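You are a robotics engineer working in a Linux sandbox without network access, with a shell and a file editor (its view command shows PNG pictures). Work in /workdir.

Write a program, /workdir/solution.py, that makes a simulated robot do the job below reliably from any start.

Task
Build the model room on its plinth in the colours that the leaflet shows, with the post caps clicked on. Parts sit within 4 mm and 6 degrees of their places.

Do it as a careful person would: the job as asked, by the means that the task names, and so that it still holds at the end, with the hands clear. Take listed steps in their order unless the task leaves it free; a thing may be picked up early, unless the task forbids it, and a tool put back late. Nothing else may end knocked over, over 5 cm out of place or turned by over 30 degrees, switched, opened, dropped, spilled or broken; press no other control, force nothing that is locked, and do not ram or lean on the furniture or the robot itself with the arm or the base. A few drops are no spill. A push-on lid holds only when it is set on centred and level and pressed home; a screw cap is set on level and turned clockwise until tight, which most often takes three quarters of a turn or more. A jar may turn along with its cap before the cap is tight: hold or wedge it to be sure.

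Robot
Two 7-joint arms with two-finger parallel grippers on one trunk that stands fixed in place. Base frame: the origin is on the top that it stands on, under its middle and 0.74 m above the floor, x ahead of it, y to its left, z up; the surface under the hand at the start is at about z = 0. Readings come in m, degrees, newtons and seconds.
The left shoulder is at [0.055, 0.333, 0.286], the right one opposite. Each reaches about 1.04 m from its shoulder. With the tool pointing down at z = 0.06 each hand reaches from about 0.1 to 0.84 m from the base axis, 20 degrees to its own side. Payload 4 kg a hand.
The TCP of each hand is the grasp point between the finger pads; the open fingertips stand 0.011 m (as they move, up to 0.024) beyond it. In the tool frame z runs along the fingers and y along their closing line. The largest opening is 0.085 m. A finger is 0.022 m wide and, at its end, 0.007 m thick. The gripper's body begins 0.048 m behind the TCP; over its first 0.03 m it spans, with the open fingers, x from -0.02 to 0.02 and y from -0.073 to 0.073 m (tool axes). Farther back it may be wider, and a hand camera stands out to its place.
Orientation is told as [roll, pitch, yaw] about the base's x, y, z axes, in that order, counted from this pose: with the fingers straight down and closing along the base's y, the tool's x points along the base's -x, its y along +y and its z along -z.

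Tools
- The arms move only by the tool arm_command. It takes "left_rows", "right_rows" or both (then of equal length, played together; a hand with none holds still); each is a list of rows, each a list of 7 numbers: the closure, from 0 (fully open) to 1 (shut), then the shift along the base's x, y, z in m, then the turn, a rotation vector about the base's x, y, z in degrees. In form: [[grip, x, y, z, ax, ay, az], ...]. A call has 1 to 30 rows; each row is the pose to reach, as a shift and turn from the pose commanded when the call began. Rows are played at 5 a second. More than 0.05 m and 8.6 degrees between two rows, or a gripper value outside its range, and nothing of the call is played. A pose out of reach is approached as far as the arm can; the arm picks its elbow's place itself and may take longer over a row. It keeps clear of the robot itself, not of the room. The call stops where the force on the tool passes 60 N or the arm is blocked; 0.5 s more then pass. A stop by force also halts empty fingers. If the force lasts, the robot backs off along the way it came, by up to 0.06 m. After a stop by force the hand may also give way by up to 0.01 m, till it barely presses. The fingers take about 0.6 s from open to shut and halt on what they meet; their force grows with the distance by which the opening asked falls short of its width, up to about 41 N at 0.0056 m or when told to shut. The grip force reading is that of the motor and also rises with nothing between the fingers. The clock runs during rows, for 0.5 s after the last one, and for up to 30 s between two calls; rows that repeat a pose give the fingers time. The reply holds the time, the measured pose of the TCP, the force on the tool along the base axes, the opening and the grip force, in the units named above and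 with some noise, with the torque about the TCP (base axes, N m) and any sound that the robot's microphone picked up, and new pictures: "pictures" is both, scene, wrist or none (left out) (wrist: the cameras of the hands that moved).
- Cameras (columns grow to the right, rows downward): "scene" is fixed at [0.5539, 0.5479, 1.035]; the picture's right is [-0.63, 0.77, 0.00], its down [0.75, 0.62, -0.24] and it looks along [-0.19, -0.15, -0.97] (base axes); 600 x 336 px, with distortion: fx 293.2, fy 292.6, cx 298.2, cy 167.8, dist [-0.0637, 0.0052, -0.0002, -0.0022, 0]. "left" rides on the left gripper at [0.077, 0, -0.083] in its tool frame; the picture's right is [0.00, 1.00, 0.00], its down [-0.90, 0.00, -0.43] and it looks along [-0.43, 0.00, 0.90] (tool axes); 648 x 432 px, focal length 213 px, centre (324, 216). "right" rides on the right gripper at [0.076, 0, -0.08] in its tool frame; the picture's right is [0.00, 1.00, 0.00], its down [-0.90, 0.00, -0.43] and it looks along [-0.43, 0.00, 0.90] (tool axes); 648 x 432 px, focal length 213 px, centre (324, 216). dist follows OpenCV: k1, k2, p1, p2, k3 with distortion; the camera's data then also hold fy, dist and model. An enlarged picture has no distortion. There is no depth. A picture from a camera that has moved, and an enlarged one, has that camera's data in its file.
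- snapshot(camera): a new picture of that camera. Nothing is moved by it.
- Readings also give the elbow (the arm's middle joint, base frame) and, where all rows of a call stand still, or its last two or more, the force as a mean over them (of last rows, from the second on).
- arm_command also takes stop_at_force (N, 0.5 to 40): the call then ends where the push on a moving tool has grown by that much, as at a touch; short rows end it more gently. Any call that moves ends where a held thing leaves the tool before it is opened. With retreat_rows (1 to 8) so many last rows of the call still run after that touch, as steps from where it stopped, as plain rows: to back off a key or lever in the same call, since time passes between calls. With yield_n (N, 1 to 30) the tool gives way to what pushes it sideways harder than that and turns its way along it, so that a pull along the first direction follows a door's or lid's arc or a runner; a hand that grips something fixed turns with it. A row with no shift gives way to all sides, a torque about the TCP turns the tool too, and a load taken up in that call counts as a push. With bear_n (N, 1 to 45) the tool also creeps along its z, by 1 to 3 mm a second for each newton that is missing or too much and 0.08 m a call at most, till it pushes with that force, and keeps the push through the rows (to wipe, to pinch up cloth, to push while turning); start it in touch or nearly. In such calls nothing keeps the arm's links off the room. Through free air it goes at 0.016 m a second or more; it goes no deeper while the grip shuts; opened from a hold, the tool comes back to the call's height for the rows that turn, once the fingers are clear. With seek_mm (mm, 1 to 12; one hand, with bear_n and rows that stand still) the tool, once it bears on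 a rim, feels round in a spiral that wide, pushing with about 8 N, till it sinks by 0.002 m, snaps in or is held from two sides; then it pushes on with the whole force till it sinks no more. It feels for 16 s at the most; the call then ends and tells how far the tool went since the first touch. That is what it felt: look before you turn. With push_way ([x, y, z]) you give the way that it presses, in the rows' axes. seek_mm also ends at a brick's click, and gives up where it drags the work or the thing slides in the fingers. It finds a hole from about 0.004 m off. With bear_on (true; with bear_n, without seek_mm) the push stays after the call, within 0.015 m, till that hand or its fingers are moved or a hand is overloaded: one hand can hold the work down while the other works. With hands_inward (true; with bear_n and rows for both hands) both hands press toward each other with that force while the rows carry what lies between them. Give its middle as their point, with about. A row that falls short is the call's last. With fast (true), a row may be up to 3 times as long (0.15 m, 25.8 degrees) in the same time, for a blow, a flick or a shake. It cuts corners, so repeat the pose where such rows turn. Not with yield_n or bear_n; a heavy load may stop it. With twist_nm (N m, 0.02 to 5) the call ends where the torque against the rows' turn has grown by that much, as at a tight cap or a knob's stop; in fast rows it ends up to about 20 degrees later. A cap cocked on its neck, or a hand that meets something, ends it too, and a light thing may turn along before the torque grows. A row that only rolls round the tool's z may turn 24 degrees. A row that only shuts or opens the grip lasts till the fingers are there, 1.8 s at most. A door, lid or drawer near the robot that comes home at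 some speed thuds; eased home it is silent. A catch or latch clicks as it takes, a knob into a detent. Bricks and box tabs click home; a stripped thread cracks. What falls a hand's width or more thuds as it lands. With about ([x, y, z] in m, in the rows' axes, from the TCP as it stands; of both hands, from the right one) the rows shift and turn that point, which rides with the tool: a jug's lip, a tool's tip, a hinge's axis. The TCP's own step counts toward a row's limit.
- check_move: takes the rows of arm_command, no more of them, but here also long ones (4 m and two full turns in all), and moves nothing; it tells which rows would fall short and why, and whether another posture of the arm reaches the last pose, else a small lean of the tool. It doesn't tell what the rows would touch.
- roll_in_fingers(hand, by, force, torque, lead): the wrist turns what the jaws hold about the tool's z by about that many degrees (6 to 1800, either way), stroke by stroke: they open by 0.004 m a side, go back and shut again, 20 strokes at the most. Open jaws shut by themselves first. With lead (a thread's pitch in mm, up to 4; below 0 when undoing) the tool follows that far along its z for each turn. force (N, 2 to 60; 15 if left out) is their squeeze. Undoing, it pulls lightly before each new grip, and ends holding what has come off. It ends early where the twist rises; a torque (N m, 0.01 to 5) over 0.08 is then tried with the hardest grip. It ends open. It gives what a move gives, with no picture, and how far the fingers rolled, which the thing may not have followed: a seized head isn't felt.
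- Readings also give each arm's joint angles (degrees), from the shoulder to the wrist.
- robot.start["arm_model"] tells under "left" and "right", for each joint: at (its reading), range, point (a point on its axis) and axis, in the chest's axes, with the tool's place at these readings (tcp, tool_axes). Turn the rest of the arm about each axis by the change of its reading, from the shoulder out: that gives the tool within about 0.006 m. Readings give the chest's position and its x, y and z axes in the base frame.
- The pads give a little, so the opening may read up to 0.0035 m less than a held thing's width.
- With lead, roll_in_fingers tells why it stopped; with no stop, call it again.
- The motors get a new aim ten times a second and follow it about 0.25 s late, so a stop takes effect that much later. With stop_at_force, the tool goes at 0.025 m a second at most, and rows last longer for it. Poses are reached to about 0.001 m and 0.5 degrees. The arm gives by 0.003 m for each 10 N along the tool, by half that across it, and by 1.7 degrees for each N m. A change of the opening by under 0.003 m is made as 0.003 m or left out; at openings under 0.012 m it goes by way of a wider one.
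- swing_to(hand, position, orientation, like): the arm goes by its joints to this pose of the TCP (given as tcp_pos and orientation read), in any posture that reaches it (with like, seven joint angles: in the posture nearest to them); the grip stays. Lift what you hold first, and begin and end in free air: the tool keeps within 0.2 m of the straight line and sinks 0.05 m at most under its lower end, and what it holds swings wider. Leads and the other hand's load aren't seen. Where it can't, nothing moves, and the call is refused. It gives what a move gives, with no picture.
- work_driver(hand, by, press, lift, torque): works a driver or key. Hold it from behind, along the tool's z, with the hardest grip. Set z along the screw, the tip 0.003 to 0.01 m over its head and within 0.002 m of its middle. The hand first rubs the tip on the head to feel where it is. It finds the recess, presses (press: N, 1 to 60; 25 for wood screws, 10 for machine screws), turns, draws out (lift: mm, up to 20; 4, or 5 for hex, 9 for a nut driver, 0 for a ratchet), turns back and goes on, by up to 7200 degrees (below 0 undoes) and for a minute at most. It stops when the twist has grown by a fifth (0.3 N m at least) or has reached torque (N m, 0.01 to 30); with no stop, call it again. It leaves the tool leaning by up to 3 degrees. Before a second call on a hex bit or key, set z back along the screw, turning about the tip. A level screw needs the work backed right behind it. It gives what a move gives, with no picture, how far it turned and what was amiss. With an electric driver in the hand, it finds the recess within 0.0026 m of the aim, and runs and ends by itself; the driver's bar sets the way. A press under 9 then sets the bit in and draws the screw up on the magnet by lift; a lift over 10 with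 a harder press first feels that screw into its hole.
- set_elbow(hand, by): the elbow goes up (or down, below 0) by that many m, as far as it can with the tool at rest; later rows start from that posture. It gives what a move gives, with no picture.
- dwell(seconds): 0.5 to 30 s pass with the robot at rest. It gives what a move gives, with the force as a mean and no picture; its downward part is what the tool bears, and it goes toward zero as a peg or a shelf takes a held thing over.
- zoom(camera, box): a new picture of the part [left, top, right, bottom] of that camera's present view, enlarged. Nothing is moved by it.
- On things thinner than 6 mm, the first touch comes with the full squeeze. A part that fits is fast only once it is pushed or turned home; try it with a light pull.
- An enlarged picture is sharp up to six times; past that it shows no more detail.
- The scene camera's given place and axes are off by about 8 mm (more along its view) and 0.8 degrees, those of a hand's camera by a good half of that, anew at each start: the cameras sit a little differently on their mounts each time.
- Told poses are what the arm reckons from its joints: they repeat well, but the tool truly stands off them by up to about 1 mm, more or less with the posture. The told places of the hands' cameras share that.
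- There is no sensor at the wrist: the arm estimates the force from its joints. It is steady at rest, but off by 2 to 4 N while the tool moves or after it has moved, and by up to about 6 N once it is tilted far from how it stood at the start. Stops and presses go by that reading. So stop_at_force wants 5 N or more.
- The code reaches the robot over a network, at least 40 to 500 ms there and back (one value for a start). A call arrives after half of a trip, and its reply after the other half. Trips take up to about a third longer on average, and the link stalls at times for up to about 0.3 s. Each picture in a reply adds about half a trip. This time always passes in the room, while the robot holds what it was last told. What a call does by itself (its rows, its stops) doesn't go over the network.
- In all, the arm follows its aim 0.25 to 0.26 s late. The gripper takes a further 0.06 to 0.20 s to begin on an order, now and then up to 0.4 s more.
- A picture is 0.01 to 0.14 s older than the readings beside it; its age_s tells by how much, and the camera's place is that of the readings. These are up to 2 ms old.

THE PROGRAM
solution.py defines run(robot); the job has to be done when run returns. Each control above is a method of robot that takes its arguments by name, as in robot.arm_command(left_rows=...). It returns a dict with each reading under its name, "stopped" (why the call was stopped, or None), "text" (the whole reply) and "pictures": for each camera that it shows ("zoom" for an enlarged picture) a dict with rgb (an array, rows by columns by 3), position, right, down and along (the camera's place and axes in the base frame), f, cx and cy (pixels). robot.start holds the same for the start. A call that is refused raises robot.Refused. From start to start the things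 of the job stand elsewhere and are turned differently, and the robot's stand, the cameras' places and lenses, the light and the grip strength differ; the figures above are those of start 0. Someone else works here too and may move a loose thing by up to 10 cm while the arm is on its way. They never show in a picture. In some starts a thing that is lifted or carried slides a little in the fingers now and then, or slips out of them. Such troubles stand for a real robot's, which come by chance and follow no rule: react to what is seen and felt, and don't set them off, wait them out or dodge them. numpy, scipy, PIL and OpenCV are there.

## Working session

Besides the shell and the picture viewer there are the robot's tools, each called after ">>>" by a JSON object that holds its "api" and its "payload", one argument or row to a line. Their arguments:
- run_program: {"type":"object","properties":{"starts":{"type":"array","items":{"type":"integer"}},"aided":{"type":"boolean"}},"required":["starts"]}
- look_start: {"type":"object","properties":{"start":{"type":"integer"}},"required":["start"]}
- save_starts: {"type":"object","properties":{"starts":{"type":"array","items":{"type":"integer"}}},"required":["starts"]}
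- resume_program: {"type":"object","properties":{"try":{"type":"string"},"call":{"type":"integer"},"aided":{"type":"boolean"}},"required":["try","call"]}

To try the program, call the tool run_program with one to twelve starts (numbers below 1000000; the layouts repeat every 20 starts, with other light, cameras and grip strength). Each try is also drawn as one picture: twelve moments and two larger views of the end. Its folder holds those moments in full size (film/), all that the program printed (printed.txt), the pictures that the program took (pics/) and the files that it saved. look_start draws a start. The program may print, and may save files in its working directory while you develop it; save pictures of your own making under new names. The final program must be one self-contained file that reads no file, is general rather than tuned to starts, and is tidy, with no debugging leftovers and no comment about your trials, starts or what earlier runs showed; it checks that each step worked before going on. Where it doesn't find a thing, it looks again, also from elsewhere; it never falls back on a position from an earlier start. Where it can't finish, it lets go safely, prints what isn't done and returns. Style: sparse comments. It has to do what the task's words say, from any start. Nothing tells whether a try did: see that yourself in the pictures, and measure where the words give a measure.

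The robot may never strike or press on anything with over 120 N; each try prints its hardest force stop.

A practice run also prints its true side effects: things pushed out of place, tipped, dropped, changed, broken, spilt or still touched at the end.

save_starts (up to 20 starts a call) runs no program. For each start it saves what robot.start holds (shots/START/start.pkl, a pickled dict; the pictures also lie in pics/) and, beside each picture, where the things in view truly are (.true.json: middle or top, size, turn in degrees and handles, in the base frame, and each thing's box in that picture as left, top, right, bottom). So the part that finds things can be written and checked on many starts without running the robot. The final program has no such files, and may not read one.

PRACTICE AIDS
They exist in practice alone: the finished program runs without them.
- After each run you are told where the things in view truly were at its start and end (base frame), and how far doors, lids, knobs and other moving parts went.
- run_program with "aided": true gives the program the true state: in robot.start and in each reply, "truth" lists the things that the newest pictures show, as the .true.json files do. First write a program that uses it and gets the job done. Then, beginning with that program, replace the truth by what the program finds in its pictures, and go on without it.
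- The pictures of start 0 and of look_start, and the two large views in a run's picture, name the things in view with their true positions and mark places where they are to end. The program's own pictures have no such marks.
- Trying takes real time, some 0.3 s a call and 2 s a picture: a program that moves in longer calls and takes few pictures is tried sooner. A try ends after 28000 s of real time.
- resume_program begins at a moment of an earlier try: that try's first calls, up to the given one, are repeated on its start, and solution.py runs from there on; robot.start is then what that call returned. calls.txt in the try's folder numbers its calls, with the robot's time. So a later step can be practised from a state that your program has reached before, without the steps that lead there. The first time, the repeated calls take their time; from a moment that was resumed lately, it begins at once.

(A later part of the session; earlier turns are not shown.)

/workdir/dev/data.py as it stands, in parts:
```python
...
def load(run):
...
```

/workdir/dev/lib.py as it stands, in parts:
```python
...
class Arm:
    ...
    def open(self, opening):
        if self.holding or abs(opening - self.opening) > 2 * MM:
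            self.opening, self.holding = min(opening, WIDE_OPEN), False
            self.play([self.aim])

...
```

```bash
cd /workdir && cat dev/src/p5_plan.py dev/src/p6_job.py
```

```text
# ---------------------------------------------------------------- choosing how to hold a part

TRAY, BARE_TRAY = 9.5 * MM, 7 * MM  # with its ribs, and without


def cheapest(options):
    return min(options, key=lambda option: option[0], default=(np.inf, None))


class Room:
    """What a hand has to keep clear of: boxes, the table, and patches of tray near the work."""

    def __init__(self, boxes, trays=None, tray_height=TRAY):
        self.boxes, self.trays, self.tray_height = boxes, trays, tray_height

    def around(self, point, tray_height=TRAY):
        return Room(self.boxes.near(point, 0.4), self.trays, tray_height)

    def height(self, points):
        above = points[:, 2].copy()
        low = above < TRAY + 4 * MM
        if self.trays and low.any():
            above[low] -= self.tray_height * (self.trays.query(points[low, :2])[0] < 2.5 * MM)
        return above.min()

    def distance(self, points, limit=0.03):
        low, high = points.min(0) - limit, points.max(0) + limit
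        extent = np.einsum('nij,nj->ni', np.abs(self.boxes.R), self.boxes.half)
        least = limit
        for i in np.flatnonzero(np.all((self.boxes.centre + extent > low) & (self.boxes.centre - extent < high), 1)):
            near = points[np.all(np.abs(points - self.boxes.centre[i]) < extent[i] + least, 1)]
            if len(near):
                least = min(least, self.boxes.only(i).distance(near).min())
        return least

    def strain(self, arm, T, opening, way=Z, rises=(0, 0.02, 0.05)):
        """The cost of bringing the hand to this pose along the way; infinite where it cannot be there."""
        ease = arm.ease(T)
        if ease < 1:
            return np.inf
        fingers, body = (apply(T, points) for points in arm.skin(opening))
        if self.height(fingers) < 1.2 * MM or body[:, 2].min() < 12 * MM:
            return np.inf
        slack = 1.0
        for rise in rises:
            slack = min(slack, 2 * (self.distance(fingers + rise * way) - 1.2 * MM), self.distance(body + rise * way) - 5 * MM)
            if slack < 0:
                return np.inf
        ease = min(ease, arm.ease(shifted(T, 0.1 * way)))
        if ease < 1:
            return np.inf
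        return (2 * np.exp(-slack / (4 * MM)) + 2 * np.exp(-ease / 6) + 2 * ramp(body[:, 2].min(), 0.05, 0.012)
                + (angle(T[:3, 2], -Z) / 30) ** 2)


class Grip:
    def __init__(self, shape, R, spot, bite, width):
        self.width, self.across = width * MM, abs(R[2, 1]) > 0.5
        tip = fingertip(self.width)
        self.tool = frame(np.array(spot) * MM + (bite * MM - tip) * R[:, 2], R)
        pad = np.array([(x, self.width / 2 - 1.2 * MM, z) for x in np.arange(-10, 11, 2) * MM
                        for z in tip - np.arange(0.5, 37, 1) * MM])
        self.touch = np.count_nonzero(shape.boxes.distance(apply(self.tool, pad)) < 0)
        self.cost = 0.0


@functools.cache
def grips(shape):
    """Ways to hold the shape, best first; its flips give the others."""
    length, thickness, height = shape.size / MM
    pitches = [p * s for p in (0, 5, 10, 15, 20, 25, 32, 40, 48, 56) for s in (1, -1)][1:]
    steep = [p * s for p in range(65, 160, 10) for s in (1, -1)]
    if shape is CAP:
        bites = (7.5, 6, 4.5, 3, 1.5, 0, -1.5)
        ways = list(itertools.product(pitches + steep, [(0, 0, -2)], bites))
        ways += itertools.product(pitches[:7], [(-6, 0, -2), (6, 0, -2)], bites)
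    elif shape is POST:
        ways = itertools.product(pitches + steep[:8], [(0, 0, z) for z in (44, 20, 0)], (24, 16, 9, 5, 2))
    elif shape is RAIL:
        ways = itertools.product(pitches[:15], [(x, 0, 0) for x in (0, -15, 15, -30, 30)], (5, 3.5, 2, 0.5, -1, -2.5))
    else:
        spots = [(x, 0, height / 2 - 12) for x in (0, -12, 12, -25, 25, -45, 45)]
        ways = list(itertools.product(pitches + steep[:6], spots, (18, 11, 4, 0) if shape.kind == 'wall' else (13, 10, 4, 1, -2)))
        ways += itertools.product((150, 165, 180, 195, 210), [(0, 0, 12 - height / 2)], (10, 4))
    found = [Grip(shape, tool_down(0, pitch), spot, bite, thickness) for pitch, spot, bite in ways]
    if length > 100:
        ways = itertools.product((0, 180), pitches[:11], (0, -18, 18, -45, 45), (9, 6, 4.5, 3, 1.6, 0.5, -1.5, -3.3))
        found += [Grip(shape, turn(X, 90) @ tool_down(yaw, pitch), (x, 0, 0), bite, height) for yaw, pitch, x, bite in ways]
    for across in (False, True):
        family = [grip for grip in found if grip.across == across and grip.touch]
        for grip in family:
            share = grip.touch / max(other.touch for other in family)
            middle = grip.tool[:3, 3] + 0.012 * grip.tool[:3, 2]
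            lever = abs(middle[0]) / {'wall': 0.004, 'dado': 0.008}.get(shape.kind, 0.025)
            grip.cost = -3 * np.log(share) + lever + (shape is POST) * abs(middle[2] - 0.032) / 0.04
            if shape.kind == 'wall':  # a swivel shows only while the camera sees the wall's end face
                grip.cost += 2 * ramp(abs(apply(grip.tool, np.array([77, 0, -83]) * MM)[0]) - length / 2 * MM, 0.025, 0.01)
    return sorted((grip for grip in found if grip.touch > 8), key=lambda grip: grip.cost)


def helper_grips(shape):
    """Holds on an end of a part, with the part upright when the hand is level and its camera is underneath."""
    if shape is POST:
        grip = Grip(shape, axes(Y, X), (0, 0, -42), 10, 22)
    else:
        grip = Grip(shape, axes(Y, X), (-65, 0, 0), 36, shape.size[1] / MM)
    return [flip @ grip.tool for flip in shape.flips]


def approach(T):
    """The way out from a grip: as nearly upward as the pads allow."""
    return unit(Z - T[2, 1] * T[:3, 1])


def choose_touch(arm, room, point, above=6 * MM):
    """The cheapest (cost, tool pose) with the shut fingertips on the point, and room for them from that height up."""
    leans = [np.eye(3)] + [turn(bearing(arm.azimuth(point) + side), by) for by in (12, 24) for side in range(0, 360, 90)]
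    turns = [lean @ tool_down(yaw) for lean in leans for yaw in range(0, 360, 15)]
    options = [frame(point - fingertip(0) * R[:, 2], R) for R in turns]
    return cheapest((room.strain(arm, shifted(T, above * Z), 0) + gap(T, arm.aim)[1] / 180 + angle(T[:3, 2], -Z) / 6, T)
                    for T in options)


def choose_shift(arm, plinth, clutter, parts):
    """The shortest way for the plinth, clear of the clutter, to where the hand has room over the model and beside it."""
    places = apply(plinth, np.array([T[:3, 3] for _, _, T in STEPS[:5]]))
    middles = np.reshape([part.pose[:3, 3] * (1, 1, 0) for part in parts], (-1, 3))
    base = PLINTH.boxes.at(plinth)
    clutter = clutter[base.distance(clutter) < 0.21]

    def cost(shift):
        cramped = max(0, *(least - arm.radius(p + shift) for least, p in zip((0.225, 0.225, 0.225, 0.252, 0.252), places)))
        to_model = np.linalg.norm((middles[:, None] - places - shift)[..., :2], axis=2).min(1)
        crowded = np.maximum(0.08 - to_model, 0.042 - base.distance(middles - shift)).clip(0).sum()
        return 5 * cramped + 2 * crowded + np.linalg.norm(shift)

    options = [(cost(np.zeros(3)), np.zeros(3))]
    for degrees in range(-88, 89, 4):
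        for shift in np.arange(0.01, 0.2, 0.004)[:, None] * bearing(arm.azimuth(plinth[:3, 3]) + degrees):
            if np.count_nonzero(base.distance(clutter - shift) < 5 * MM) > 2:
                break
            options.append((cost(shift), shift))
    return cheapest(options)[1]


def nudges(thing, boxes):
    """(cost, shift) for short moves of a part that stay clear of the boxes; pushed across, a narrow part may roll."""
    def gaps(shift):
        return boxes.distances(apply(thing.pose, thing.shape.skin) + shift).min(1)

    along, least = heading(thing.pose[:3, thing.shape.size.argmax()]), np.minimum(gaps(0), 2 * MM) - 2 * MM
    for side, length in [*itertools.product((0, 180), (0.025, 0.05)), *itertools.product((90, -90), (0.02, 0.04))]:
        shift = length * bearing(along + side)
        if all(np.all(gaps(share * shift) > least) for share in np.linspace(0.1, 1, 10)):
            yield 20 * length + 3 * (side in (90, -90)), shift


def choose_grip(arm, room, shape, pose, afterwards, shunned):
    """The cheapest (cost, pose of the part, grip, opening) for which afterwards(grip) has a finite cost too."""
    options = []
    for flip in shape.flips:
        for grip in grips(shape):
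            T = pose @ flip @ grip.tool
            if T[2, 2] < -0.5 and abs(T[2, 1]) < 0.8:
                options.append((grip.cost + (np.degrees(np.arccos(min(1, -T[2, 2]))) / 30) ** 2, len(options), flip, grip, T))
    best, later = None, {}
    for bound, _, flip, grip, T in sorted(options):
        if best and bound >= best[0]:
            break
        if later.get(grip, 0) + bound >= (best[0] if best else np.inf):
            continue
        cost, opening = min((room.strain(arm, T, opening, approach(T)) + extra, opening) for extra, opening in (
            (0, min(grip.width + 16 * MM, WIDE_OPEN)), (1, grip.width + 8 * MM)))
        shut = apply(T, arm.skin(grip.width)[0])
        if cost == np.inf or room.height(shut) < 1.2 * MM or room.distance(shut) < 0.5 * MM:
            continue
        if grip not in later:
            later[grip] = afterwards(grip)
        cost += grip.cost + later[grip] + sum(3.0 for S in shunned if np.all(np.less(gap(S, T), (12 * MM, 25))))
        if cost < (best[0] if best else np.inf):
            best = cost, pose @ flip, grip, opening
    return best


# ---------------------------------------------------------------- looking round the table

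LOOKOUT = 0.205
BORDER = Boxes.spans((-95, 95, 61, 95, 0, 22), (-95, -61, -95, 95, 0, 22), (87, 95, -95, 95, 0, 22), (-95, 95, -95, -87, 0, 22))
ON_TABLE = leeway((25, 25, 0.4), (0.05, 0.05, 8))
FINE = (3, 2, 1.2, 1.2)


def outline(shape, pose, margin):
    return Boxes((0, 0, 0), shape.size / 2 + margin).at(pose).corners()[0]


def level_grid(middle, reach, step, height):
    ticks = np.arange(-reach, reach, step)
    return np.stack(np.meshgrid(ticks + middle[0], ticks + middle[1], [height]), -1)[:, :, 0]


def levelled(pose):
    """The pose, turned so that its axis nearest to the vertical is vertical."""
    axis = pose[:3, np.abs(pose[2, :3]).argmax()]
    return turned(pose, swing(axis, Z * np.sign(axis[2])), pose[:3, 3])


class Bench:
    """The arms, and what is known of the plinth and the parts."""

    def __init__(self, robot):
        self.link = Link(robot)
        self.arm, self.helper = Arm(self.link, 'left'), Arm(self.link, 'right')
        self.columns = sum((Boxes(arm.shoulder * (1, 1, 0.5), (0.06, 0.025, 0.2), turn(Z, a))
                            for arm in (self.arm, self.helper) for a in range(0, 180, 45)), Boxes())
        self.plinth = None
        self.built, self.loose, self.leads = {}, [], []
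        self.stands, self.prop, self.other_hand, self.trays = Boxes(), Boxes(), Boxes(), ()
        self.held, self.sweeps, self.overview = None, 0, []

    def look(self, points=None, arm=None):
        arm = arm or self.arm
        if points is None:
            picture = self.link.call('snapshot', camera=arm.side)['pictures'][arm.side]
        else:
            picture = self.link.call('zoom', camera=arm.side, box=arm.camera.frame_box(arm.pose, points))['pictures']['zoom']
        return View(picture, arm.camera, arm.front())

    def structure(self, without=None):
        return sum((shape.boxes.at(self.plinth @ T) for name, (shape, T) in self.built.items() if name != without), Boxes())

    def screens(self, without=None, quality=0.0):
        """All known things but the plinth and one loose or built part."""
        return sum((thing.shape.boxes.at(thing.pose) for thing in self.loose if thing is not without and thing.quality > quality),
                   self.structure(without) + self.other_hand)

    def room(self, without=None, wary=True):
        boxes = self.columns + self.prop + (self.stands + TRUNK if wary else Boxes())
        if self.plinth is not None:
            boxes = boxes + PLINTH.boxes.at(self.plinth) + self.screens(without, 0.0 if wary else 0.8)
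        return Room(boxes, cKDTree(self.trays) if len(self.trays) else None)

    def unseen_height(self):
        """How high a thing may stand that the room does not hold: as a post does, until all of them are accounted for."""
        shapes = [part[0] for part in (self.held, *self.built.values()) if part]
        shapes += [thing.shape for thing in self.loose if thing.quality > 0.75]
        return 0.08 if shapes.count(POST) >= len(SOCKETS) else 0.17

    def travel(self, goal, arm=None):
        """Up, across at the lowest clear height, and down to the goal."""
        arm = arm or self.arm
        if arm.twisted() and self.helper.aim[2, 2] < -0.5 and gap(arm.aim, goal)[0] > 0.012:
            arm.untwist()
        start, winding = arm.aim, arm.winding(arm.aim, goal)
        distance, degrees = gap(start, goal)
        if distance < 0.012 and degrees < 6:
            return arm.reach(goal)
        points = np.vstack([skin[::2] for skin in arm.skin(max(arm.opening, arm.width))])
        if self.held and arm is self.arm:
            part = apply(self.held[1], self.held[0].skin)
            points = np.vstack([points, part, part - 0.02 * goal[2, :3]])
        height, room = max(start[2, 3], goal[2, 3]), self.room()
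        route = arm.route(*(shifted(T, (height - T[2, 3]) * Z) for T in (start, goal)), winding)
        lift, floor = 0.0, self.unseen_height() if apart(start, goal[:3, 3]) > 0.06 else 0.03
        for T in route:
            low = apply(T, points)
            low = low[low[:, 2] < min(low[:, 2].min() + 0.15, 0.2)]
            while len(low) and lift < 0.3 and (low[:, 2].min() + lift < floor or room.distance(low + lift * Z) < 0.018):
                lift += 0.01
        route = [shifted(T, lift * Z) for T in route]
        arm.move(shifted(start, (height + lift - start[2, 3]) * Z), *route, goal)
        arm.stuck = np.any(np.greater(gap(arm.pose, goal), (5 * MM, 3)))
        if arm.stuck:
            raise Trouble(f'the {arm.side} hand did not get where it was sent')
        arm.raise_elbow()

    def vantage(self, place, yaw, height=LOOKOUT):
        """The hand over the place, or as near to that as it can be; at yaw 0 the camera is on the far side."""
        arm = self.arm
        out = arm.azimuth(place)
        p = arm.shoulder * (1, 1, 0) + np.clip(arm.radius(place), 0.22, 0.64) * bearing(out) + height * Z
        return frame(kept_off(p, np.zeros(3), 0.15), tool_down(out + 180 + yaw))

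    def circle(self, place, points, yaws=(-115, 0, 115), height=LOOKOUT):
        """Views of the points from several sides."""
        views, roll = [], self.arm.posture(self.arm.aim).roll
        for yaw in sorted(yaws, reverse=roll < 0):
            self.travel(self.vantage(place, yaw, height))
            views.append(self.look(points))
        return views

    def park(self, arm):
        yaw = np.clip(-arm.posture(arm.aim).roll, -120, 120)
        self.travel(frame(arm.shoulder * (1, 1, 0) + (0.3, 0, 0.33), tool_down(180 + yaw)), arm)

    def spot_plinth(self):
        """A first idea of where the plinth is."""
        pictures, arms = self.link.robot.start['pictures'], (self.arm, self.helper)
        views = [View(pictures[arm.side], arm.camera, arm.front()) for arm in arms]
        views.append(View(pictures['scene'], Camera(pictures['scene'])))
        for out in (0, 30, -30, None):
            guesses = [guess for view in views for guess in plinth_guesses(view) if guess[0] > 0.64]
            if guesses:
                return max(guesses, key=lambda guess: guess[0])[1]
            for arm in arms if out is not None else ():
                self.travel(frame(arm.shoulder * (1, 1, 0) + 0.34 * bearing(out) + 0.3 * Z, tool_down(out + 180)), arm)
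            views = [self.look(arm=arm) for arm in arms]
        raise Trouble('the plinth is nowhere in sight')

    def set_up(self):
        """Picks the working arm, finds its camera's true place and colour cast on the plinth, and surveys the table."""
        place = self.spot_plinth()[:3, 3]
        self.arm, self.helper = sorted((self.arm, self.helper), key=lambda arm: arm.radius(place))
        self.park(self.helper)
        for _ in range(4):
            self.travel(self.vantage(place, np.clip(-self.arm.posture(self.arm.aim).roll, -90, 90), 0.27))
            guesses = plinth_guesses(self.look())
            if not guesses:
                continue
            place = guesses[0][1][:3, 3]
            views = self.circle(place, outline(PLINTH, guesses[0][1], 0.02), (-135, -45, 45, 135))
            fit = Fit(PLINTH, guesses[0][1], views, ON_TABLE, reach=(16, 12, 9, 7, 5) + FINE, camera=self.arm.camera)
            if fit.score > 0.75:
                break
            self.arm.camera.error = np.eye(4)
        else:
            raise Trouble('the plinth could not be measured')
        self.plinth = fit.pose
        balance_on_plinth(views, self.plinth)
        self.sweep(views)

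    def sweep(self, plinth_views=()):
        """Looks over the table, each time from other places, and notes where parts seem to be."""
        arm, centre = self.arm, self.plinth[:3, 3]
        span, outward = (54, 80, 45, 100)[self.sweeps % 4], 0.04 * (self.sweeps % 3)
        ends = np.clip(arm.azimuth(centre) + np.array([-span, span]), *sorted((-72 * arm.mirror, 110 * arm.mirror)))
        ends = sorted(ends, key=lambda out: abs(out - arm.azimuth(arm.aim[:3, 3])))
        self.sweeps += 1
        self.overview = []
        for i, out in enumerate(np.linspace(*ends, 1 + round(np.ptp(ends) / 18))):
            radius = max(arm.radius(centre), 0.25) + (0.09 + outward) * (i % 2 == self.sweeps % 2)
            self.travel(self.vantage(arm.shoulder + radius * bearing(out), 0, 0.26))
            self.overview.append(self.look())
        if plinth_views:
            self.plinth = Fit(PLINTH, self.plinth, plinth_views + self.overview, ON_TABLE, reach=FINE, camera=arm.camera).pose
        self.leads = [fit for fit in self.detect(self.overview, centre, 0.5)
                      if fit.quality > 0.25 and 0.09 < arm.radius(fit.pose[:3, 3]) < 0.8 and fit.pose[0, 3] > -0.1
                      and apart(self.helper.aim, fit.pose[:3, 3]) > 0.2]
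        for lead in self.leads:
            fresh = all(gap(lead.pose, thing.pose)[0] > 0.02 for thing in self.loose)
            if fresh and lead.quality > 0.75 and self.plausible(lead) and not self.over_plinth(lead):
                self.loose.append(lead)

    def clutter(self):
        """Points round the plinth where the last sweep did not show bare table, or where a part lies."""
        cells, plinth = level_grid(self.plinth[:3, 3], 0.52, 4 * MM, 0), PLINTH.boxes.at(self.plinth)
        taken = share_seen(self.overview, 'table', cells, self.screens() + plinth) < 0.3
        cells = cells[ndimage.binary_opening(taken, np.ones((3, 3)))]
        parts = [apply(thing.pose, thing.shape.skin) * (1, 1, 0) for thing in self.loose]
        points = np.vstack([cells[plinth.distance(cells) > 0.012], *parts])
        return points[plinth.distance(points) > 5 * MM]

    def detect(self, views, centre, radius, hints=()):
        """Fits for all that looks like a loose part, best first."""
        known = self.structure()
        shapes = [shape for shape in PARTS if any(shape is s and name not in self.built for name, s, _ in STEPS)]
        hull = Hull(views, {shape.colour for shape in shapes}, centre, radius, BORDER.at(self.plinth) + known)
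        known += PLINTH.boxes.at(self.plinth)
        things = candidates(hull, shapes) + [[(hint.shape, hint.pose)] for hint in hints if hint.shape in shapes]
        fits = sorted((best_fit(guesses, views, known) for guesses in things), key=lambda fit: -fit.quality)
        kept = []
        for fit in fits:
            taken = sum((other.shape.boxes.at(other.pose) for other in kept), known)
            clearance = taken.distance(apply(fit.pose, fit.shape.skin))
            separate = np.mean(clearance < 1 * MM) < 0.45 and np.mean(clearance < -1.5 * MM) < 0.12
            twin = fit.shape.kind in PANELS and any(other.shape is fit.shape and gap(other.pose, fit.pose)[0] < 0.1 for other in kept)
            if separate and not twin and (fit.shape is not CAP or taken.distance(fit.pose[None, :3, 3]) > 3 * MM):
                kept.append(fit)
        return kept

    def inspect(self, place, height=LOOKOUT):
        """A close look at the parts round a place."""
        region = np.array([(x, y, z) for x in (-0.11, 0.11) for y in (-0.11, 0.11) for z in (0, 0.1)]) + place * (1, 1, 0)
        views = self.circle(place, region, height=height)
        self.track_plinth(views, needed=False)
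        hints = [thing for thing in self.loose + self.leads if apart(thing.pose, place) < 0.1]
        found = [fit for fit in self.detect(views, place, 0.17, hints)
                 if fit.quality > 0.4 and (apart(fit.pose, place) < 0.1 or not self.over_plinth(fit))]
        self.loose = [thing for thing in self.loose if thing not in hints
                      and all(gap(thing.pose, fit.pose)[0] > 0.02 for fit in found)] + found
        for i, thing in enumerate(self.loose):
            if thing in found:
                self.loose[i] = self.refine(thing, views)
        self.loose = [thing for thing in self.loose if self.plausible(thing)
                      and thing.quality > (0.7 if thing.shape is CAP or self.over_plinth(thing) else 0.55)]
        doubtful = [fit for fit in hints + found if fit not in self.leads and not self.over_plinth(fit)]
        self.leads = [lead for lead in self.leads + doubtful
                      if apart(lead.pose, place) > 0.04 and all(gap(lead.pose, thing.pose)[0] > 0.02 for thing in self.loose)]
        self.note_stands()
        cells = level_grid(place, 0.1, 2 * MM, TRAY)
        tray = ndimage.uniform_filter(share_seen(views, 'tray', cells, self.screens()), 3) > 0.6
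        self.trays = cells[ndimage.binary_opening(tray, np.ones((4, 4)))][:, :2]

    def note_stands(self):
        """The block that the posts stand in is hard to see, but their row shows where it is."""
        feet = [thing.pose[:3, 3] * (1, 1, 0) for thing in self.loose if thing.shape is POST and thing.pose[2, 2] > 0.99]
        for foot, other in itertools.product(feet, feet + list(self.stands.centre * (1, 1, 0))):
            if abs(np.linalg.norm(other - foot) - 0.054) < 3 * MM and self.stands.distance(foot[None]) > 5 * MM:
                self.stands += Boxes.spans((-26, 26, -19, 19, 0, 27)).at(frame(foot, turn(Z, heading(other - foot))))

    def plausible(self, thing):
        """Whether the part is outside the robot and has anything to bear it up; if not, it was only seen by mistake."""
        points = apply(thing.pose, thing.shape.skin)
        borne = points[:, 2].min() < 0.034 or self.screens(thing).distance(points).min() < 3 * MM
        return borne and (self.columns + TRUNK).distance(thing.pose[None, :3, 3]) > 0

    def over_plinth(self, thing):
        """There the model's own white edges may pass for a part."""
        return np.abs(apply(inv(self.plinth), thing.pose[:3, 3])[:2]).max() < 0.1

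    def refine(self, thing, views):
        """The part's pose with its neighbours taken into account; level, if that fits as well."""
        screens, shape = self.screens(thing) + PLINTH.boxes.at(self.plinth), thing.shape
        guesses = cap_guesses(thing.pose[:3, 3]) if shape is CAP else [thing.pose]
        free = max((Fit(shape, T, views, leeway(8, 15), screens) for T in guesses),
                   key=lambda fit: fit.quality - angle(fit.pose[:3, 2], Z) / 1000)
        flat = frame(free.pose[:3, 3]) if shape is CAP else levelled(free.pose)
        level = Fit(shape, flat, views, leeway(5, np.where(np.abs(flat[2, :3]) > 0.9, 5, 0.05)), screens, (5,) + FINE)
        return level if level.quality > free.quality - (0.025 if shape is CAP else 0.18) else free

    def track_plinth(self, views, needed=True, held=Boxes()):
        """Follows the plinth, which is loose; True if it is where it was thought to be."""
        fit = Fit(PLINTH, self.plinth, views, ON_TABLE, self.screens() + held, (7, 5) + FINE)
        if fit.score > 0.5 and fit.count > 60:
            if needed or gap(fit.pose, self.plinth)[0] > 2 * MM:
                self.plinth = fit.pose
            return True
        return False

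    def find_plinth(self):
        """Looks for a plinth that has moved, with what stands on it."""
        was = self.plinth
        near = sorted(itertools.product((0, -0.025, 0.025), (0, -0.025, 0.025), (0, -16, 16, -32, 32)), key=np.linalg.norm)
        for yaw, height in ((0, 0.3), (90, 0.33), (-90, 0.33)):
            self.travel(self.vantage(was[:3, 3], yaw, height))
            view = self.look()
            held = self.held[0].boxes.at(self.arm.pose @ self.held[1]) if self.held else Boxes()
            seeds = [was] + [T @ frame(R=turn(Z, a)) for _, T in plinth_guesses(view)[:5] for a in range(0, 360, 90)]
            for x, y, degrees in near:
                for seed in (T for T in seeds if gap(T, was)[0] < 0.25):
                    guess = shifted(seed, (x, y, 0)) @ frame(R=turn(Z, degrees))
                    for reach in ((14, 10, 7, 5, 3), (5,) + FINE):
                        fit = Fit(PLINTH, guess, [view], ON_TABLE, self.structure().at(guess @ inv(was)) + held, reach)
                        guess = fit.pose
                    if fit.score > 0.7 and fit.count > 100 and self.corner_fits(fit.pose, [view], held):
                        self.plinth = fit.pose
                        return
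        raise Trouble('the plinth was not found again')

    def corner_fits(self, pose, views, held):
        """Whether the plinth shows its wide borders where this pose has them, not a quarter turn on."""
        poses = [pose @ frame(R=turn(Z, a)) for a in range(0, 360, 90)]
        scores = [Fit(PLINTH, T, views, ON_TABLE, self.structure().at(T @ inv(self.plinth)) + held, FINE).score for T in poses]
        return np.argmax(scores) == 0
```

```bash
cd /workdir && grep -n "STRESS\|!!" runs/046_start7/log.txt | head -12 | cut -c1-200; echo; grep -n "STRESS\|!!" runs/046_start17/log.txt | head -8 | cut -c1-200
```

```text
24:[64]  STRESS drop at (279,590,162)
25:[64]  !! do Dropped('the part slipped out of the fingers')
58:[158]   !! sweep Trouble('the left hand did not get where it was sent')
62:[167]   !! inspect Trouble('the left hand did not get where it was sent')
66:[176]   !! inspect Trouble('the left hand did not get where it was sent')
70:[185]   !! inspect Trouble('the left hand did not get where it was sent')
74:[194]   !! inspect Trouble('the left hand did not get where it was sent')
78:[203]   !! inspect Trouble('the left hand did not get where it was sent')
82:[212]   !! inspect Trouble('the left hand did not get where it was sent')
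86:[221]   !! inspect Trouble('the left hand did not get where it was sent')
90:[230]   !! inspect Trouble('the left hand did not get where it was sent')
94:[239]   !! inspect Trouble('the left hand did not get where it was sent')

26:[68]  STRESS drop at (280,590,154)
27:[68]  !! do Dropped('the part slipped out of the fingers')
62:[164]   !! inspect Trouble('the left hand did not get where it was sent')
66:[173]   !! inspect Trouble('the left hand did not get where it was sent')
70:[182]   !! inspect Trouble('the left hand did not get where it was sent')
74:[191]   !! inspect Trouble('the left hand did not get where it was sent')
78:[200]   !! inspect Trouble('the left hand did not get where it was sent')
82:[209]   !! inspect Trouble('the left hand did not get where it was sent')
```

```bash
cd /workdir && sed -n 20,66p runs/046_start7/log.txt | cut -c1-220; awk -F'[][]' '$2>=140 && $2<=172' runs/046_start7/moves.txt | cut -c1-260
```

```text
       post/whi q0.94 s0.74 n303 (279.9,589.3,90.4)y-0.0t0.0 true(280,590,90)y90t0
       post/whi q0.89 s0.71 n203 (279.8,535.4,89.9)y0.7t0.0 true(280,536,90)y90t0
[58]  pick post/whi q0.94 s0.74 n303 (279.9,589.3,90.4)y-0.0t0.0 true(280,590,90)y90t0 grip(0,0,44) pitch0 cost0.0 open38
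[63]  pick -> w0.0221
[64]  STRESS drop at (279,590,162)
[64]  !! do Dropped('the part slipped out of the fingers')
[67] do =========== post 2 t=160 cpu=33
[73]  inspect -> 
       cap/gol q1.06 s0.84 n168 (339.6,532.9,15.8)y-0.1t0.0 true(340,534,17)y90t0
       cap/gol q0.98 s0.78 n156 (330.6,604.0,15.5)y-0.1t0.0 true(331,605,17)y-86t0
       post/whi q0.85 s0.68 n218 (279.7,535.2,90.2)y0.7t0.0 true(280,536,90)y90t0
[73]  pick post/whi q0.85 s0.68 n218 (279.7,535.2,90.2)y0.7t0.0 true(280,536,90)y90t0 grip(0,0,44) pitch0 cost0.0 open38
[78]  pick -> w0.0221
[82]  measure_hold -> post/whi q0.80 s0.69 n190 (297.2,457.0,123.5)y86.1t0.4 true(298,458,123)y86t0 hold(0.7,-0.2,44.2)(0.3,-0.4,-0.0)
[87]   measure_hold -> post/whi q0.75 s0.61 n119 (297.7,462.2,103.0)y86.2t0.4 true(298,463,103)y86t0 hold(-0.0,0.1,44.5)(0.2,-0.2,-0.0)
[89]  plant -> True tcp(296.5,459.1,128.9) seat(297.8,457.3,129.6) () true(297,459,85)y87t1
[97]  find_in_place -> off(0.1,-0.5,0.8)t0.1 seat(297.2,457.4,85.1) true(298,458,85)y86t0
[97]  measure_pegs -> (-71.8,71.8) (72.0,71.8)
[97] do =========== post 3 t=228 cpu=38
[104]  inspect -> 
       rail/whi q1.11 s0.93 n375 (394.5,589.5,16.7)y90.0t0.0 true(395,590,15)y90t0
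       rail/whi q1.04 s0.90 n290 (439.3,589.4,16.0)y89.9t0.0 true(440,590,15)y90t0
[110]  inspect -> 
[116]  inspect -> 
       rail/whi q0.58 s0.52 n338 (-110.9,538.9,7.9)y87.4t90.0 true(395,590,15)y90t0
[124]  inspect -> 
[124]   untwist left [-112.8  -28.7  150.9   92.4   15.4   62.7 -123.7]
[129]   untwist -> [-174.3    1.6  176.2  100.     0.5   81.6  -32.7]
[131]   untwist left [-138.2  -23.   143.5   91.4   14.    70.5  -10.5]
[136]   untwist -> [-1.765e+02  1.400e+00  1.743e+02  9.990e+01 -1.000e-01  8.180e+01
  6.120e+01]
[138]   untwist left [-158.3   -3.2  151.8  112.9    1.6   64.5    2.6]
[143]   untwist -> [-176.4    1.8  174.3  100.     0.3   81.7   43.7]
[145]   untwist left [-159.8  -20.6  164.    91.2    5.8   69.1   -2.2]
[150]   untwist -> [-176.5    1.4  174.3   99.8   -0.3   81.8   25.5]
[152]   untwist left [-174.7   -3.2  172.1  112.5    0.7   64.5    3.8]
[157]   untwist -> [-1.765e+02  1.400e+00  1.743e+02  9.980e+01  1.000e-01  8.180e+01
  8.100e+00]
[158]   !! sweep Trouble('the left hand did not get where it was sent')
[161] do =========== post 3 t=348 cpu=53
[161]   untwist left [-176.5    1.4  174.2   94.3    0.5   87.     7.5]
[166]   untwist -> [-176.3    1.1  174.3   99.5    1.1   81.6    7.3]
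[167]   !! inspect Trouble('the left hand did not get where it was sent')
[170] do =========== post 3 t=355 cpu=53
[170]   untwist left [-176.4    1.7  174.4   94.5    1.    87.1    8.1]
[175]   untwist -> [-176.4    1.1  174.4   97.7    1.7   83.7    8. ]
[176]   !! inspect Trouble('the left hand did not get where it was sent')
[140] arm l  (353.9,252.5,351.5) F (-1.4,0.6,-1.8) w 0.0313   J(-176,1,174,100,-0,82,43)
[142] arm l  (352.0,258.5,351.5) F (-1.6,-0.1,-0.5) w 0.0313   J(-176,2,174,100,0,82,44)
[144] arm l  (419.8,78.3,259.2) F (-0.3,0.4,-0.3) w 0.0313   J(-160,-21,164,91,6,69,-2)
[146] arm l  (419.7,77.9,349.4) F (-1.1,0.2,-0.3) w 0.0313   J(-160,-18,163,78,5,85,-2)
[147] arm l  (352.9,251.2,351.5) F (-0.5,-0.4,-0.1) w 0.0313   J(-177,1,173,100,-0,82,25)
[149] arm l  (352.6,255.8,351.1) F (0.3,-0.4,-0.4) w 0.0313   J(-176,1,174,100,-0,82,26)
[151] arm l  (354.4,239.3,260.7) F (0.9,0.7,0.0) w 0.0313   J(-175,-3,172,112,1,64,4)
[153] arm l  (354.6,239.4,350.5) F (-0.4,0.6,-1.5) w 0.0313   J(-175,1,172,99,0,82,5)
[154] arm l  (354.6,252.2,351.4) F (-0.8,-0.1,-0.9) w 0.0313   J(-176,1,174,99,0,82,7)
[156] arm l  (353.3,257.7,351.2) F (-0.7,-0.9,-0.8) w 0.0313   J(-176,1,174,100,0,82,8)
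[158] arm l  (357.7,259.2,351.2) F (-0.8,0.4,-1.3) w 0.0313   J(-176,1,174,99,1,82,7)
[159] arm r  (360.0,-329.7,330.2) F (1.3,0.5,2.2) w 0.0851   J(19,-2,19,104,0,78,120)
[160] arm l  (357.6,259.2,351.2) F (-0.8,0.3,-1.2) w 0.04   J(-176,1,174,99,1,82,7)
[161] arm l  (357.9,258.7,381.2) F (-1.7,0.6,-1.2) w 0.04   J(-176,1,174,94,0,87,8)
[162] arm l  (357.9,258.7,381.2) F (-1.7,0.5,-0.9) w 0.04   J(-176,1,174,94,1,87,8)
[163] arm l  (357.2,261.1,351.2) F (0.4,1.1,-0.8) w 0.04   J(-176,1,174,100,1,82,7)
[165] arm l  (357.3,261.5,351.2) F (0.1,0.9,-1.0) w 0.04   J(-176,1,174,100,1,82,7)
[167] arm l  (356.9,262.8,351.0) F (-0.6,1.8,-0.4) w 0.04   J(-176,1,174,100,1,82,8)
[168] arm r  (360.0,-329.7,330.2) F (1.3,0.5,2.1) w 0.0851   J(19,-2,19,104,0,78,120)
[169] arm l  (357.0,262.7,351.0) F (-0.9,0.7,-0.7) w 0.0492   J(-176,1,174,100,1,82,8)
[170] arm l  (356.2,261.8,381.4) F (-0.1,0.4,-1.6) w 0.0492   J(-176,2,174,94,1,87,8)
[171] arm l  (356.4,261.8,380.9) F (0.1,0.5,-1.7) w 0.0492   J(-176,2,174,94,1,87,8)
[172] arm l  (358.1,264.6,360.9) F (0.5,0.0,0.3) w 0.0492   J(-176,1,174,98,2,84,8)
```

```bash
cd /workdir && awk -F'[][]' '$2>=104 && $2<=139' runs/046_start7/moves.txt | cut -c1-260; sed -n 122,138p runs/046_start7/calls.txt | cut -c1-330; python3 -c "
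import pickle
s=pickle.load(open('shots/7/start.pkl','rb'))
print(s['arm_model']['left'])
"
```

```text
[105] arm l  (158.0,722.3,204.8) F (-0.2,-0.2,-1.2) w 0.0313   J(-81,20,-6,103,2,58,113)
[107] arm l  (158.9,722.4,205.2) F (-0.6,-0.1,-0.5) w 0.0313   J(-61,20,20,103,-7,58,7)
[109] arm l  (158.5,722.6,205.1) F (-0.6,0.6,-0.1) w 0.0313   J(-43,23,46,104,-19,60,-96)
[111] arm l  (-96.1,578.9,205.3) F (0.2,0.7,-1.0) w 0.0313   J(-62,10,69,123,-12,54,-99)
[113] arm l  (-95.2,578.9,204.9) F (-1.1,0.8,0.0) w 0.0313   J(-78,7,49,122,-6,53,9)
[115] arm l  (-95.6,578.7,204.9) F (0.5,1.0,-0.6) w 0.0313   J(-89,6,37,122,-5,53,122)
[117] arm l  (150.4,2.6,204.9) F (-1.1,0.6,-0.8) w 0.0313   J(-162,-54,77,116,52,85,99)
[118] arm l  (64.5,-136.0,204.9) F (0.1,0.9,-0.4) w 0.0313   J(-134,-52,97,93,52,83,74)
[119] set l hand=left by=0.11163882846206175 (63.8,-135.4,205.2) F (-0.4,-0.4,-1.9) w 0.0313   J(-112,-28,153,92,14,63,107)
[121] arm l  (64.5,-134.7,204.9) F (-0.9,-0.5,-1.3) w 0.0313   J(-114,-29,149,92,16,63,-9)
[123] arm l  (64.9,-136.1,204.9) F (-1.3,1.2,-1.9) w 0.0313   J(-113,-29,151,92,15,63,-124)
[125] arm l  (64.6,-135.1,350.3) F (-0.7,-0.2,-1.2) w 0.0313   J(-114,-23,148,74,12,87,-120)
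[126] arm l  (354.9,249.2,351.0) F (-1.1,0.2,0.2) w 0.0313   J(-173,1,176,100,0,81,-34)
[128] arm l  (352.1,258.8,351.0) F (-0.9,0.0,-0.4) w 0.0313   J(-174,2,176,100,0,82,-33)
[130] arm l  (207.4,-83.6,261.1) F (-0.4,1.1,-1.0) w 0.0313   J(-138,-23,144,91,14,70,-10)
[132] arm l  (206.8,-83.1,349.4) F (0.2,0.8,-1.7) w 0.0313   J(-139,-20,142,79,12,86,-8)
[133] arm l  (353.2,252.1,350.6) F (-0.7,0.8,-0.7) w 0.0313   J(-177,1,174,100,-0,82,60)
[135] arm l  (352.6,256.6,350.5) F (0.0,-0.3,-1.9) w 0.0313   J(-176,1,174,100,-0,82,61)
[137] arm l  (246.1,83.9,260.3) F (-1.1,0.5,1.0) w 0.0313   J(-158,-3,152,113,2,64,3)
[139] arm l  (246.0,84.5,349.8) F (-0.5,1.3,-1.4) w 0.0313   J(-160,2,153,100,-1,81,6)
122 295.9 s zoom
123 300.3 s arm_command
124 300.5 s zoom
125 305.1 s arm_command
126 309.3 s arm_command
127 310.4 s arm_command
128 315.4 s arm_command
129 315.6 s snapshot
130 316.9 s arm_command
131 320.0 s arm_command
132 321.0 s arm_command
133 323.9 s arm_command
134 324.1 s snapshot
135 325.4 s arm_command
136 327.5 s arm_command
137 328.6 s arm_command
138 331.5 s arm_command
{'at': [-39.55, 22.06, 0.78, 81.85, -0.35, 76.11, -139.76], 'range': [[-175.0, 175.0], [-126.0, 126.0], [-175.0, 175.0], [2.0, 145.0], [-175.0, 175.0], [-117.0, 117.0], [-175.0, 175.0]], 'point': [[0.06, 0.33, -0.1283], [0.0566, 0.3341, 0.0], [0.1134, 0.3894, 0.195], [0.1785, 0.4348, 0.39], [0.3368, 0.5609, 0.3398], [0.4153, 0.6274, 0.3144], [0.4154, 0.6271, 0.1469]], 'axis': [[0.0, 0.0, -1.0], [-0.6367, 0.7711, 0.0], [0.2896, 0.2391, 0.9268], [-0.6464, 0.763, 0.0051], [0.7398, 0.6284, -0.2403], [-0.6475, 0.762, -0.0008], [0.0003, -0.0008, -1.0]], 'slides': [False, False, False, False, False, False, False], 'tcp': [0.4155, 0.627, 0.0049], 'tool_axes': [[-1.0, -0.0021, -0.0003], [-0.0021, 1.0, -0.0008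], [0.0003, -0.0008, -1.0]]}
```

```bash
cd /workdir && grep -h -A1 "untwist left\|untwist right" runs/0{3,4}*/log.txt | grep -v "^--" | cut -c1-110 | awk 'NR<=70'; grep -l "untwist" runs/0{2,3,4}*/log.txt | wc -l
```

```text
[395]   untwist left [ 150.9  -33.5  137.   130.3   43.6   51.7 -135.8]
[398]   untwist -> [  6.9  -1.   15.9  99.5  16.2  93.5 -79.3]
[47]   untwist left [ -0.4 -27.5 -60.  133.5 -26.3  63.4 -65.8]
[50]   untwist -> [ -1.   -0.2 -15.5  98.6  -0.1  81.5 -36.5]
[423]   untwist left [-175.4  -37.4 -101.2  104.4  -38.9   71.7  -72. ]
[426]   untwist -> [-2.310e+01 -7.000e-01 -7.500e+00  9.910e+01 -1.000e-01  8.130e+01
[15]   untwist left [ -96.7  -24.4 -101.1  104.1  -25.2   72.4   31.8]
[18]   untwist -> [-10.    0.  -24.6  98.4   0.   81.6  14.8]
[15]   untwist left [-94.7 -23.1 -99.2 106.  -24.1  72.   31.8]
[18]   untwist -> [ -8.2  -0.5 -22.5  98.8  -0.5  81.4  14.5]
[336]   untwist left [ 43.8 -33.6 157.8 125.2  29.2  26.3 -29.3]
[339]   untwist -> [ -12.9   -0.9    2.2   99.3    0.    81.8 -105.1]
[82]  untwist left [-131.8  -27.5 -125.3  110.4  -15.3   53.6  104. ]
[85]  untwist -> [-54.3   1.  -58.3  97.8  10.7  82.7  86.3]
[398]   untwist left [ 152.8  -34.8  137.2  129.2   44.3   54.  -139.8]
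[401]   untwist -> [ 12.6  -1.5  21.2  99.8  18.4  93.8 -82. ]
[9] untwist left [105.8  58.3 144.1 117.9 -32.4 111.3 172.4]
[12] untwist -> [ 2.570e+01 -1.200e+00  1.110e+01  9.960e+01  1.000e-01  8.140e+01
[394]   untwist left [ 150.5  -34.1  137.2  129.6   42.5   52.5 -133.8]
[397]   untwist -> [  1.8  -0.9  11.5  99.3  15.6  94.7 -78.2]
[526]   untwist left [  3.6 -47.6 -63.4 102.8 -42.   99.9 -57.4]
[529]   untwist -> [ -9.6  -0.1 -24.   98.5  -0.1  81.6  -5.9]
[76]  untwist left [-170.1  -20.1 -156.5  113.3  -22.    53.   -61.6]
[79]  untwist -> [-55.3   1.4 -59.4  97.7  -8.5  81.6 -91.1]
[135]  untwist left [-127.   -29.5 -108.5  119.1  -21.3   72.1   33.3]
[138]  untwist -> [-17.8  -0.3 -22.8  98.6  -1.2 101.6  -3.2]
[142]   untwist left [-73.5 -27.8 -62.3 117.6 -24.8  77.1 -73.2]
[145]   untwist -> [ 4.600e+00 -6.000e-01 -1.000e+01  9.900e+01  1.000e-01  8.150e+01
[15]   untwist left [-88.  -23.6 -98.7 105.8 -24.5  72.2  31.8]
[18]   untwist -> [ -4.4  -0.3 -18.9  98.7  -0.1  81.6  20.8]
[15]   untwist left [ -92.1  -25.7 -101.2  103.2  -26.4   73.3   33.1]
[18]   untwist -> [ -2.5  -0.2 -17.2  98.6  -0.1  81.7  20.6]
[192]  untwist right [  70.7   12.    33.4   93.8 -174.8  -79.6 -174.7]
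[197]  untwist -> [  55.   -15.    73.9  100.9 -155.7  -76.  -121.3]
[200]  untwist right [ -95.4  -19.6  -73.1   97.7 -174.4  -81.  -174. ]
[205]  untwist -> [-135.4   -6.2  -90.3   97.7 -165.4  -67.  -155.3]
[208]  untwist right [-175.1  -11.7 -121.3   88.6 -175.5  -70.2 -151.6]
[213]  untwist -> [-135.8   -6.7  -90.2   97.7 -170.   -69.4 -160.1]
[216]  untwist right [-113.6  -17.7  -70.5  102.  -175.3  -70.3 -175.1]
[221]  untwist -> [-135.1   -9.2  -86.5   97.8 -168.7  -67.5 -171.6]
[222]  untwist right [-123.5  -18.   -73.2  100.5 -175.2  -67.8 -175.5]
[227]  untwist -> [-136.2  -13.1  -82.5   97.6 -171.8  -65.9 -172.7]
[230]  untwist right [-134.7  -14.7  -80.8   96.9 -175.   -68.4 -175.7]
[235]  untwist -> [-136.3  -13.8  -81.9   97.8 -174.5  -66.8 -175. ]
[238]  untwist right [-136.4  -14.2  -82.    97.4 -175.   -67.8 -175.7]
[243]  untwist -> [-137.   -13.8  -82.5   97.6 -174.8  -67.2 -175.3]
[248]  untwist right [-174.9  -12.5 -120.2   88.2 -175.3  -71.7 -175.3]
[253]  untwist -> [-154.7  -11.1 -101.6   93.4 -175.2  -71.2 -175.5]
[258]  untwist right [-174.9  -11.1 -121.6   89.  -175.4  -72.9 -175.3]
[263]  untwist -> [-162.9  -10.2 -110.7   92.  -175.2  -72.7 -175.3]
[129]   untwist right [124.9 -47.5 123.7  73.6  38.7  78.3  90.1]
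[132]   untwist -> [ -9.2  -0.9   6.   99.4   0.   81.4 104.6]
[65]   untwist left [-128.9  -20.5 -108.1  116.3  -22.7   59.   -84.9]
[68]   untwist -> [ -30.9   -0.3  -28.2   98.6   -0.2   81.2 -114. ]
[45]   untwist left [152.1 -16.6  48.1 136.5  14.9  55.4  95.6]
[49]   untwist -> [  35.    -1.4   19.7   99.7    0.4   81.8 -120.4]
[145]   untwist left [-156.3  -35.6 -137.8   84.   -24.6   69.8  138.1]
[148]   untwist -> [-55.7   1.  -57.   97.9   0.9  81.5 115.1]
[128]   untwist left [-151.5   -6.4 -137.1  122.3   -5.7   52.8  126.7]
[131]   untwist -> [-65.1   1.1 -59.1  97.8   1.1  81.4 114.8]
[158]   untwist left [-129.3  -26.7  150.9   95.5   14.3   61.6  104.8]
[163]   untwist -> [-176.1    1.6  174.6   99.9    0.3   81.6  123.6]
[167]   untwist left [-176.2    1.9  174.7   94.5    0.4   87.5  123. ]
[172]   untwist -> [-176.     1.2  174.6   99.5    1.    81.9  122.7]
[176]   untwist left [-176.2    1.8  174.8   94.6    0.9   87.3  122.6]
[181]   untwist -> [-176.     1.3  174.7   97.9    1.7   83.7  121.7]
[185]   untwist left [-176.1    1.5  174.9   98.     1.7   83.7  121.5]
[190]   untwist -> [-175.9    1.2  174.6   98.6    2.8   83.1  120.3]
[194]   untwist left [-176.1    1.8  174.7   93.5    2.7   88.7  120.4]
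[199]   untwist -> [-176.1    1.7  174.8   95.3    3.2   86.9  119.9]
26
```

```bash
cd /workdir && ls runs/046_start7 | head; grep -i "post" runs/046_start7/*.json 2>/dev/null | head -5 | cut -c1-300; tail -25 runs/046_start7/log.txt | cut -c1-200; cat dev/debug.py | head -60
```

```text
calls.txt
film
film.png
log.txt
meta.pkl
moves.txt
o0027_insp.jpg
o0029_insp.jpg
o0031_insp.jpg
o0039_hold.jpg
[269]   untwist left [-176.2    2.5  174.5   98.9    8.8   84.1   10.1]
[274]   untwist -> [-176.3    2.2  174.5   99.1    9.5   84.    10. ]
[275]   !! inspect Trouble('the left hand did not get where it was sent')
[278] do =========== post 3 t=436 cpu=54
[278]   untwist left [-176.3    2.4  174.5   99.2    9.5   84.    10.1]
[283]   untwist -> [-176.3    2.5  174.5   99.4    9.9   83.8   10. ]
[284]   !! inspect Trouble('the left hand did not get where it was sent')
[287] do =========== post 3 t=443 cpu=54
[287]   untwist left [-176.3    2.4  174.5   99.3   10.1   84.    10.3]
[292]   untwist -> [-176.3    2.6  174.5   99.7   10.5   83.6   10.3]
[293]   !! inspect Trouble('the left hand did not get where it was sent')
[293] check ===========
[293]  untwist left [-176.3    2.7  174.6   99.9   10.5   83.6   10.4]
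[298]  untwist -> [-176.3    2.4  174.5   99.8   11.2   83.7   10.2]
[299]  !! check Trouble('the left hand did not get where it was sent')
[302] check ===========
[302]  untwist left [-176.2    2.7  174.6  100.    11.2   83.4   12. ]
[307]  untwist -> [-176.1    2.5  174.4   99.9   11.9   83.5   11.8]
[308]  !! check Trouble('the left hand did not get where it was sent')
[309] untwist left [-176.     2.7  174.5  100.2   11.9   83.2   13.3]
[314] untwist -> [-176.2    2.4  174.7   99.9   12.1   83.6   13.6]
[319] untwist left [-176.1    2.3  174.6  100.    12.1   83.6   12.9]
[324] untwist -> [-176.1    2.5  174.5  100.3   12.5   83.3   12.8]
[329] untwist left [-176.1    2.5  174.5  100.3   12.5   83.3   12.8]
[334] untwist -> [-176.1    2.6  174.5  100.5   13.    83.    12.7]
import time as _time, traceback as _tb, pickle as _pk
_log, _moves = open('log.txt', 'w'), open('moves.txt', 'w')
_S = dict(n=0, truth=[], job=None, depth=0)
_NAMES = {'model plinth': PLINTH, 'grooved post': POST, 'green dado panel': GREEN, 'blue dado panel': BLUE, 'dado rail': RAIL,
          'yellow window wall': YELLOW, 'pink clock wall': PINK, 'post cap': CAP}
def _say(*a):
    print(f"[{_S['n']}]" + ' ' * _S['depth'], *a, file=_log, flush=True)
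def _v(p, k=1e3, d=1):
    return '(' + ','.join(f'{x * k:.{d}f}' for x in np.ravel(p)) + ')'
def _true(shape, p):
    ts = [t for t in _S['truth'] if _NAMES.get(t['name']) is shape]
    if not ts: return ''
    off = np.array([0, 0, .005 if shape is POST else -.011 if shape is PLINTH else 0])
    t = min(ts, key=lambda t: np.linalg.norm(t['centre'] + off - p))
    return f" true{_v(t['centre'] + off, d=0)}y{t['yaw']:.0f}t{t['tilt']}"
def _fit(f):
    return (f"{f.shape.kind[:4]}/{f.shape.colour[:3]} q{f.quality:.2f} s{f.score:.2f} n{f.count} {_v(f.pose[:3, 3])}"
            f"y{heading(f.pose[:3, 0]):.1f}t{angle(f.pose[:3, 2], Z):.1f}" + _true(f.shape, f.pose[:3, 3]))
def _short(t):
    t = str(t or '')
    return 'TOUCH' if 'as much as was asked' in t else t.split('): ')[-1][:70]
_call = Link.call
def _logged_call(self, tool, **k):
    _S['n'] += 1
    r = _call(self, tool, **k)
    if r.get('truth'): _S['truth'] = r['truth']
    if 'left_tcp_pos' in r:
        side = 'right' if 'right_rows' in k or k.get('hand') == 'right' else 'left'
        extra = {a: b for a, b in k.items() if not a.endswith('rows') and a not in ('pictures', 'push_way')}
        line = (tool[:3], side[0], ' '.join(f'{a[:4]}={b}' for a, b in extra.items()), _v(r[side + '_tcp_pos']), 'F', _v(r[side + '_wrist_force'], 1), 'w', r[side + '_grip_width'],
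                _short(r['stopped']), r.get('heard') or '')
        joints = _v(r[side + '_joint angles'], 1, 0)
        print(f"[{_S['n']}]", *line, 'J' + joints, file=_moves, flush=True)
        if r.get('heard') or (r['stopped'] and _short(r['stopped']) != 'TOUCH'):
            _say(' >', *line)
    return r
Link.call = _logged_call
def _wrap(cls, name, before=None, after=None):
    old = getattr(cls, name)
    def new(self, *a, **k):
        if before: _say(name, before(self, *a, **k))
        _S['depth'] += 1
        try:
            r = old(self, *a, **k)
        except Trouble as e:
            if not getattr(e, 'told', 0): _say('!!', name, repr(e)); e.told = 1
            raise
        finally:
            _S['depth'] -= 1
        if after: _say(name, '->', after(self, r, *a, **k))
        return r
    setattr(cls, name, new)
_init = View.__init__
def _view_init(self, *a, **k):
    _init(self, *a, **k); self.n = _S['n']
View.__init__ = _view_init
def _draw(tag, views, fits, screens=None):
    for v in views:
        im = v.rgb[..., ::-1].copy()
        for sh, pose in fits:
```

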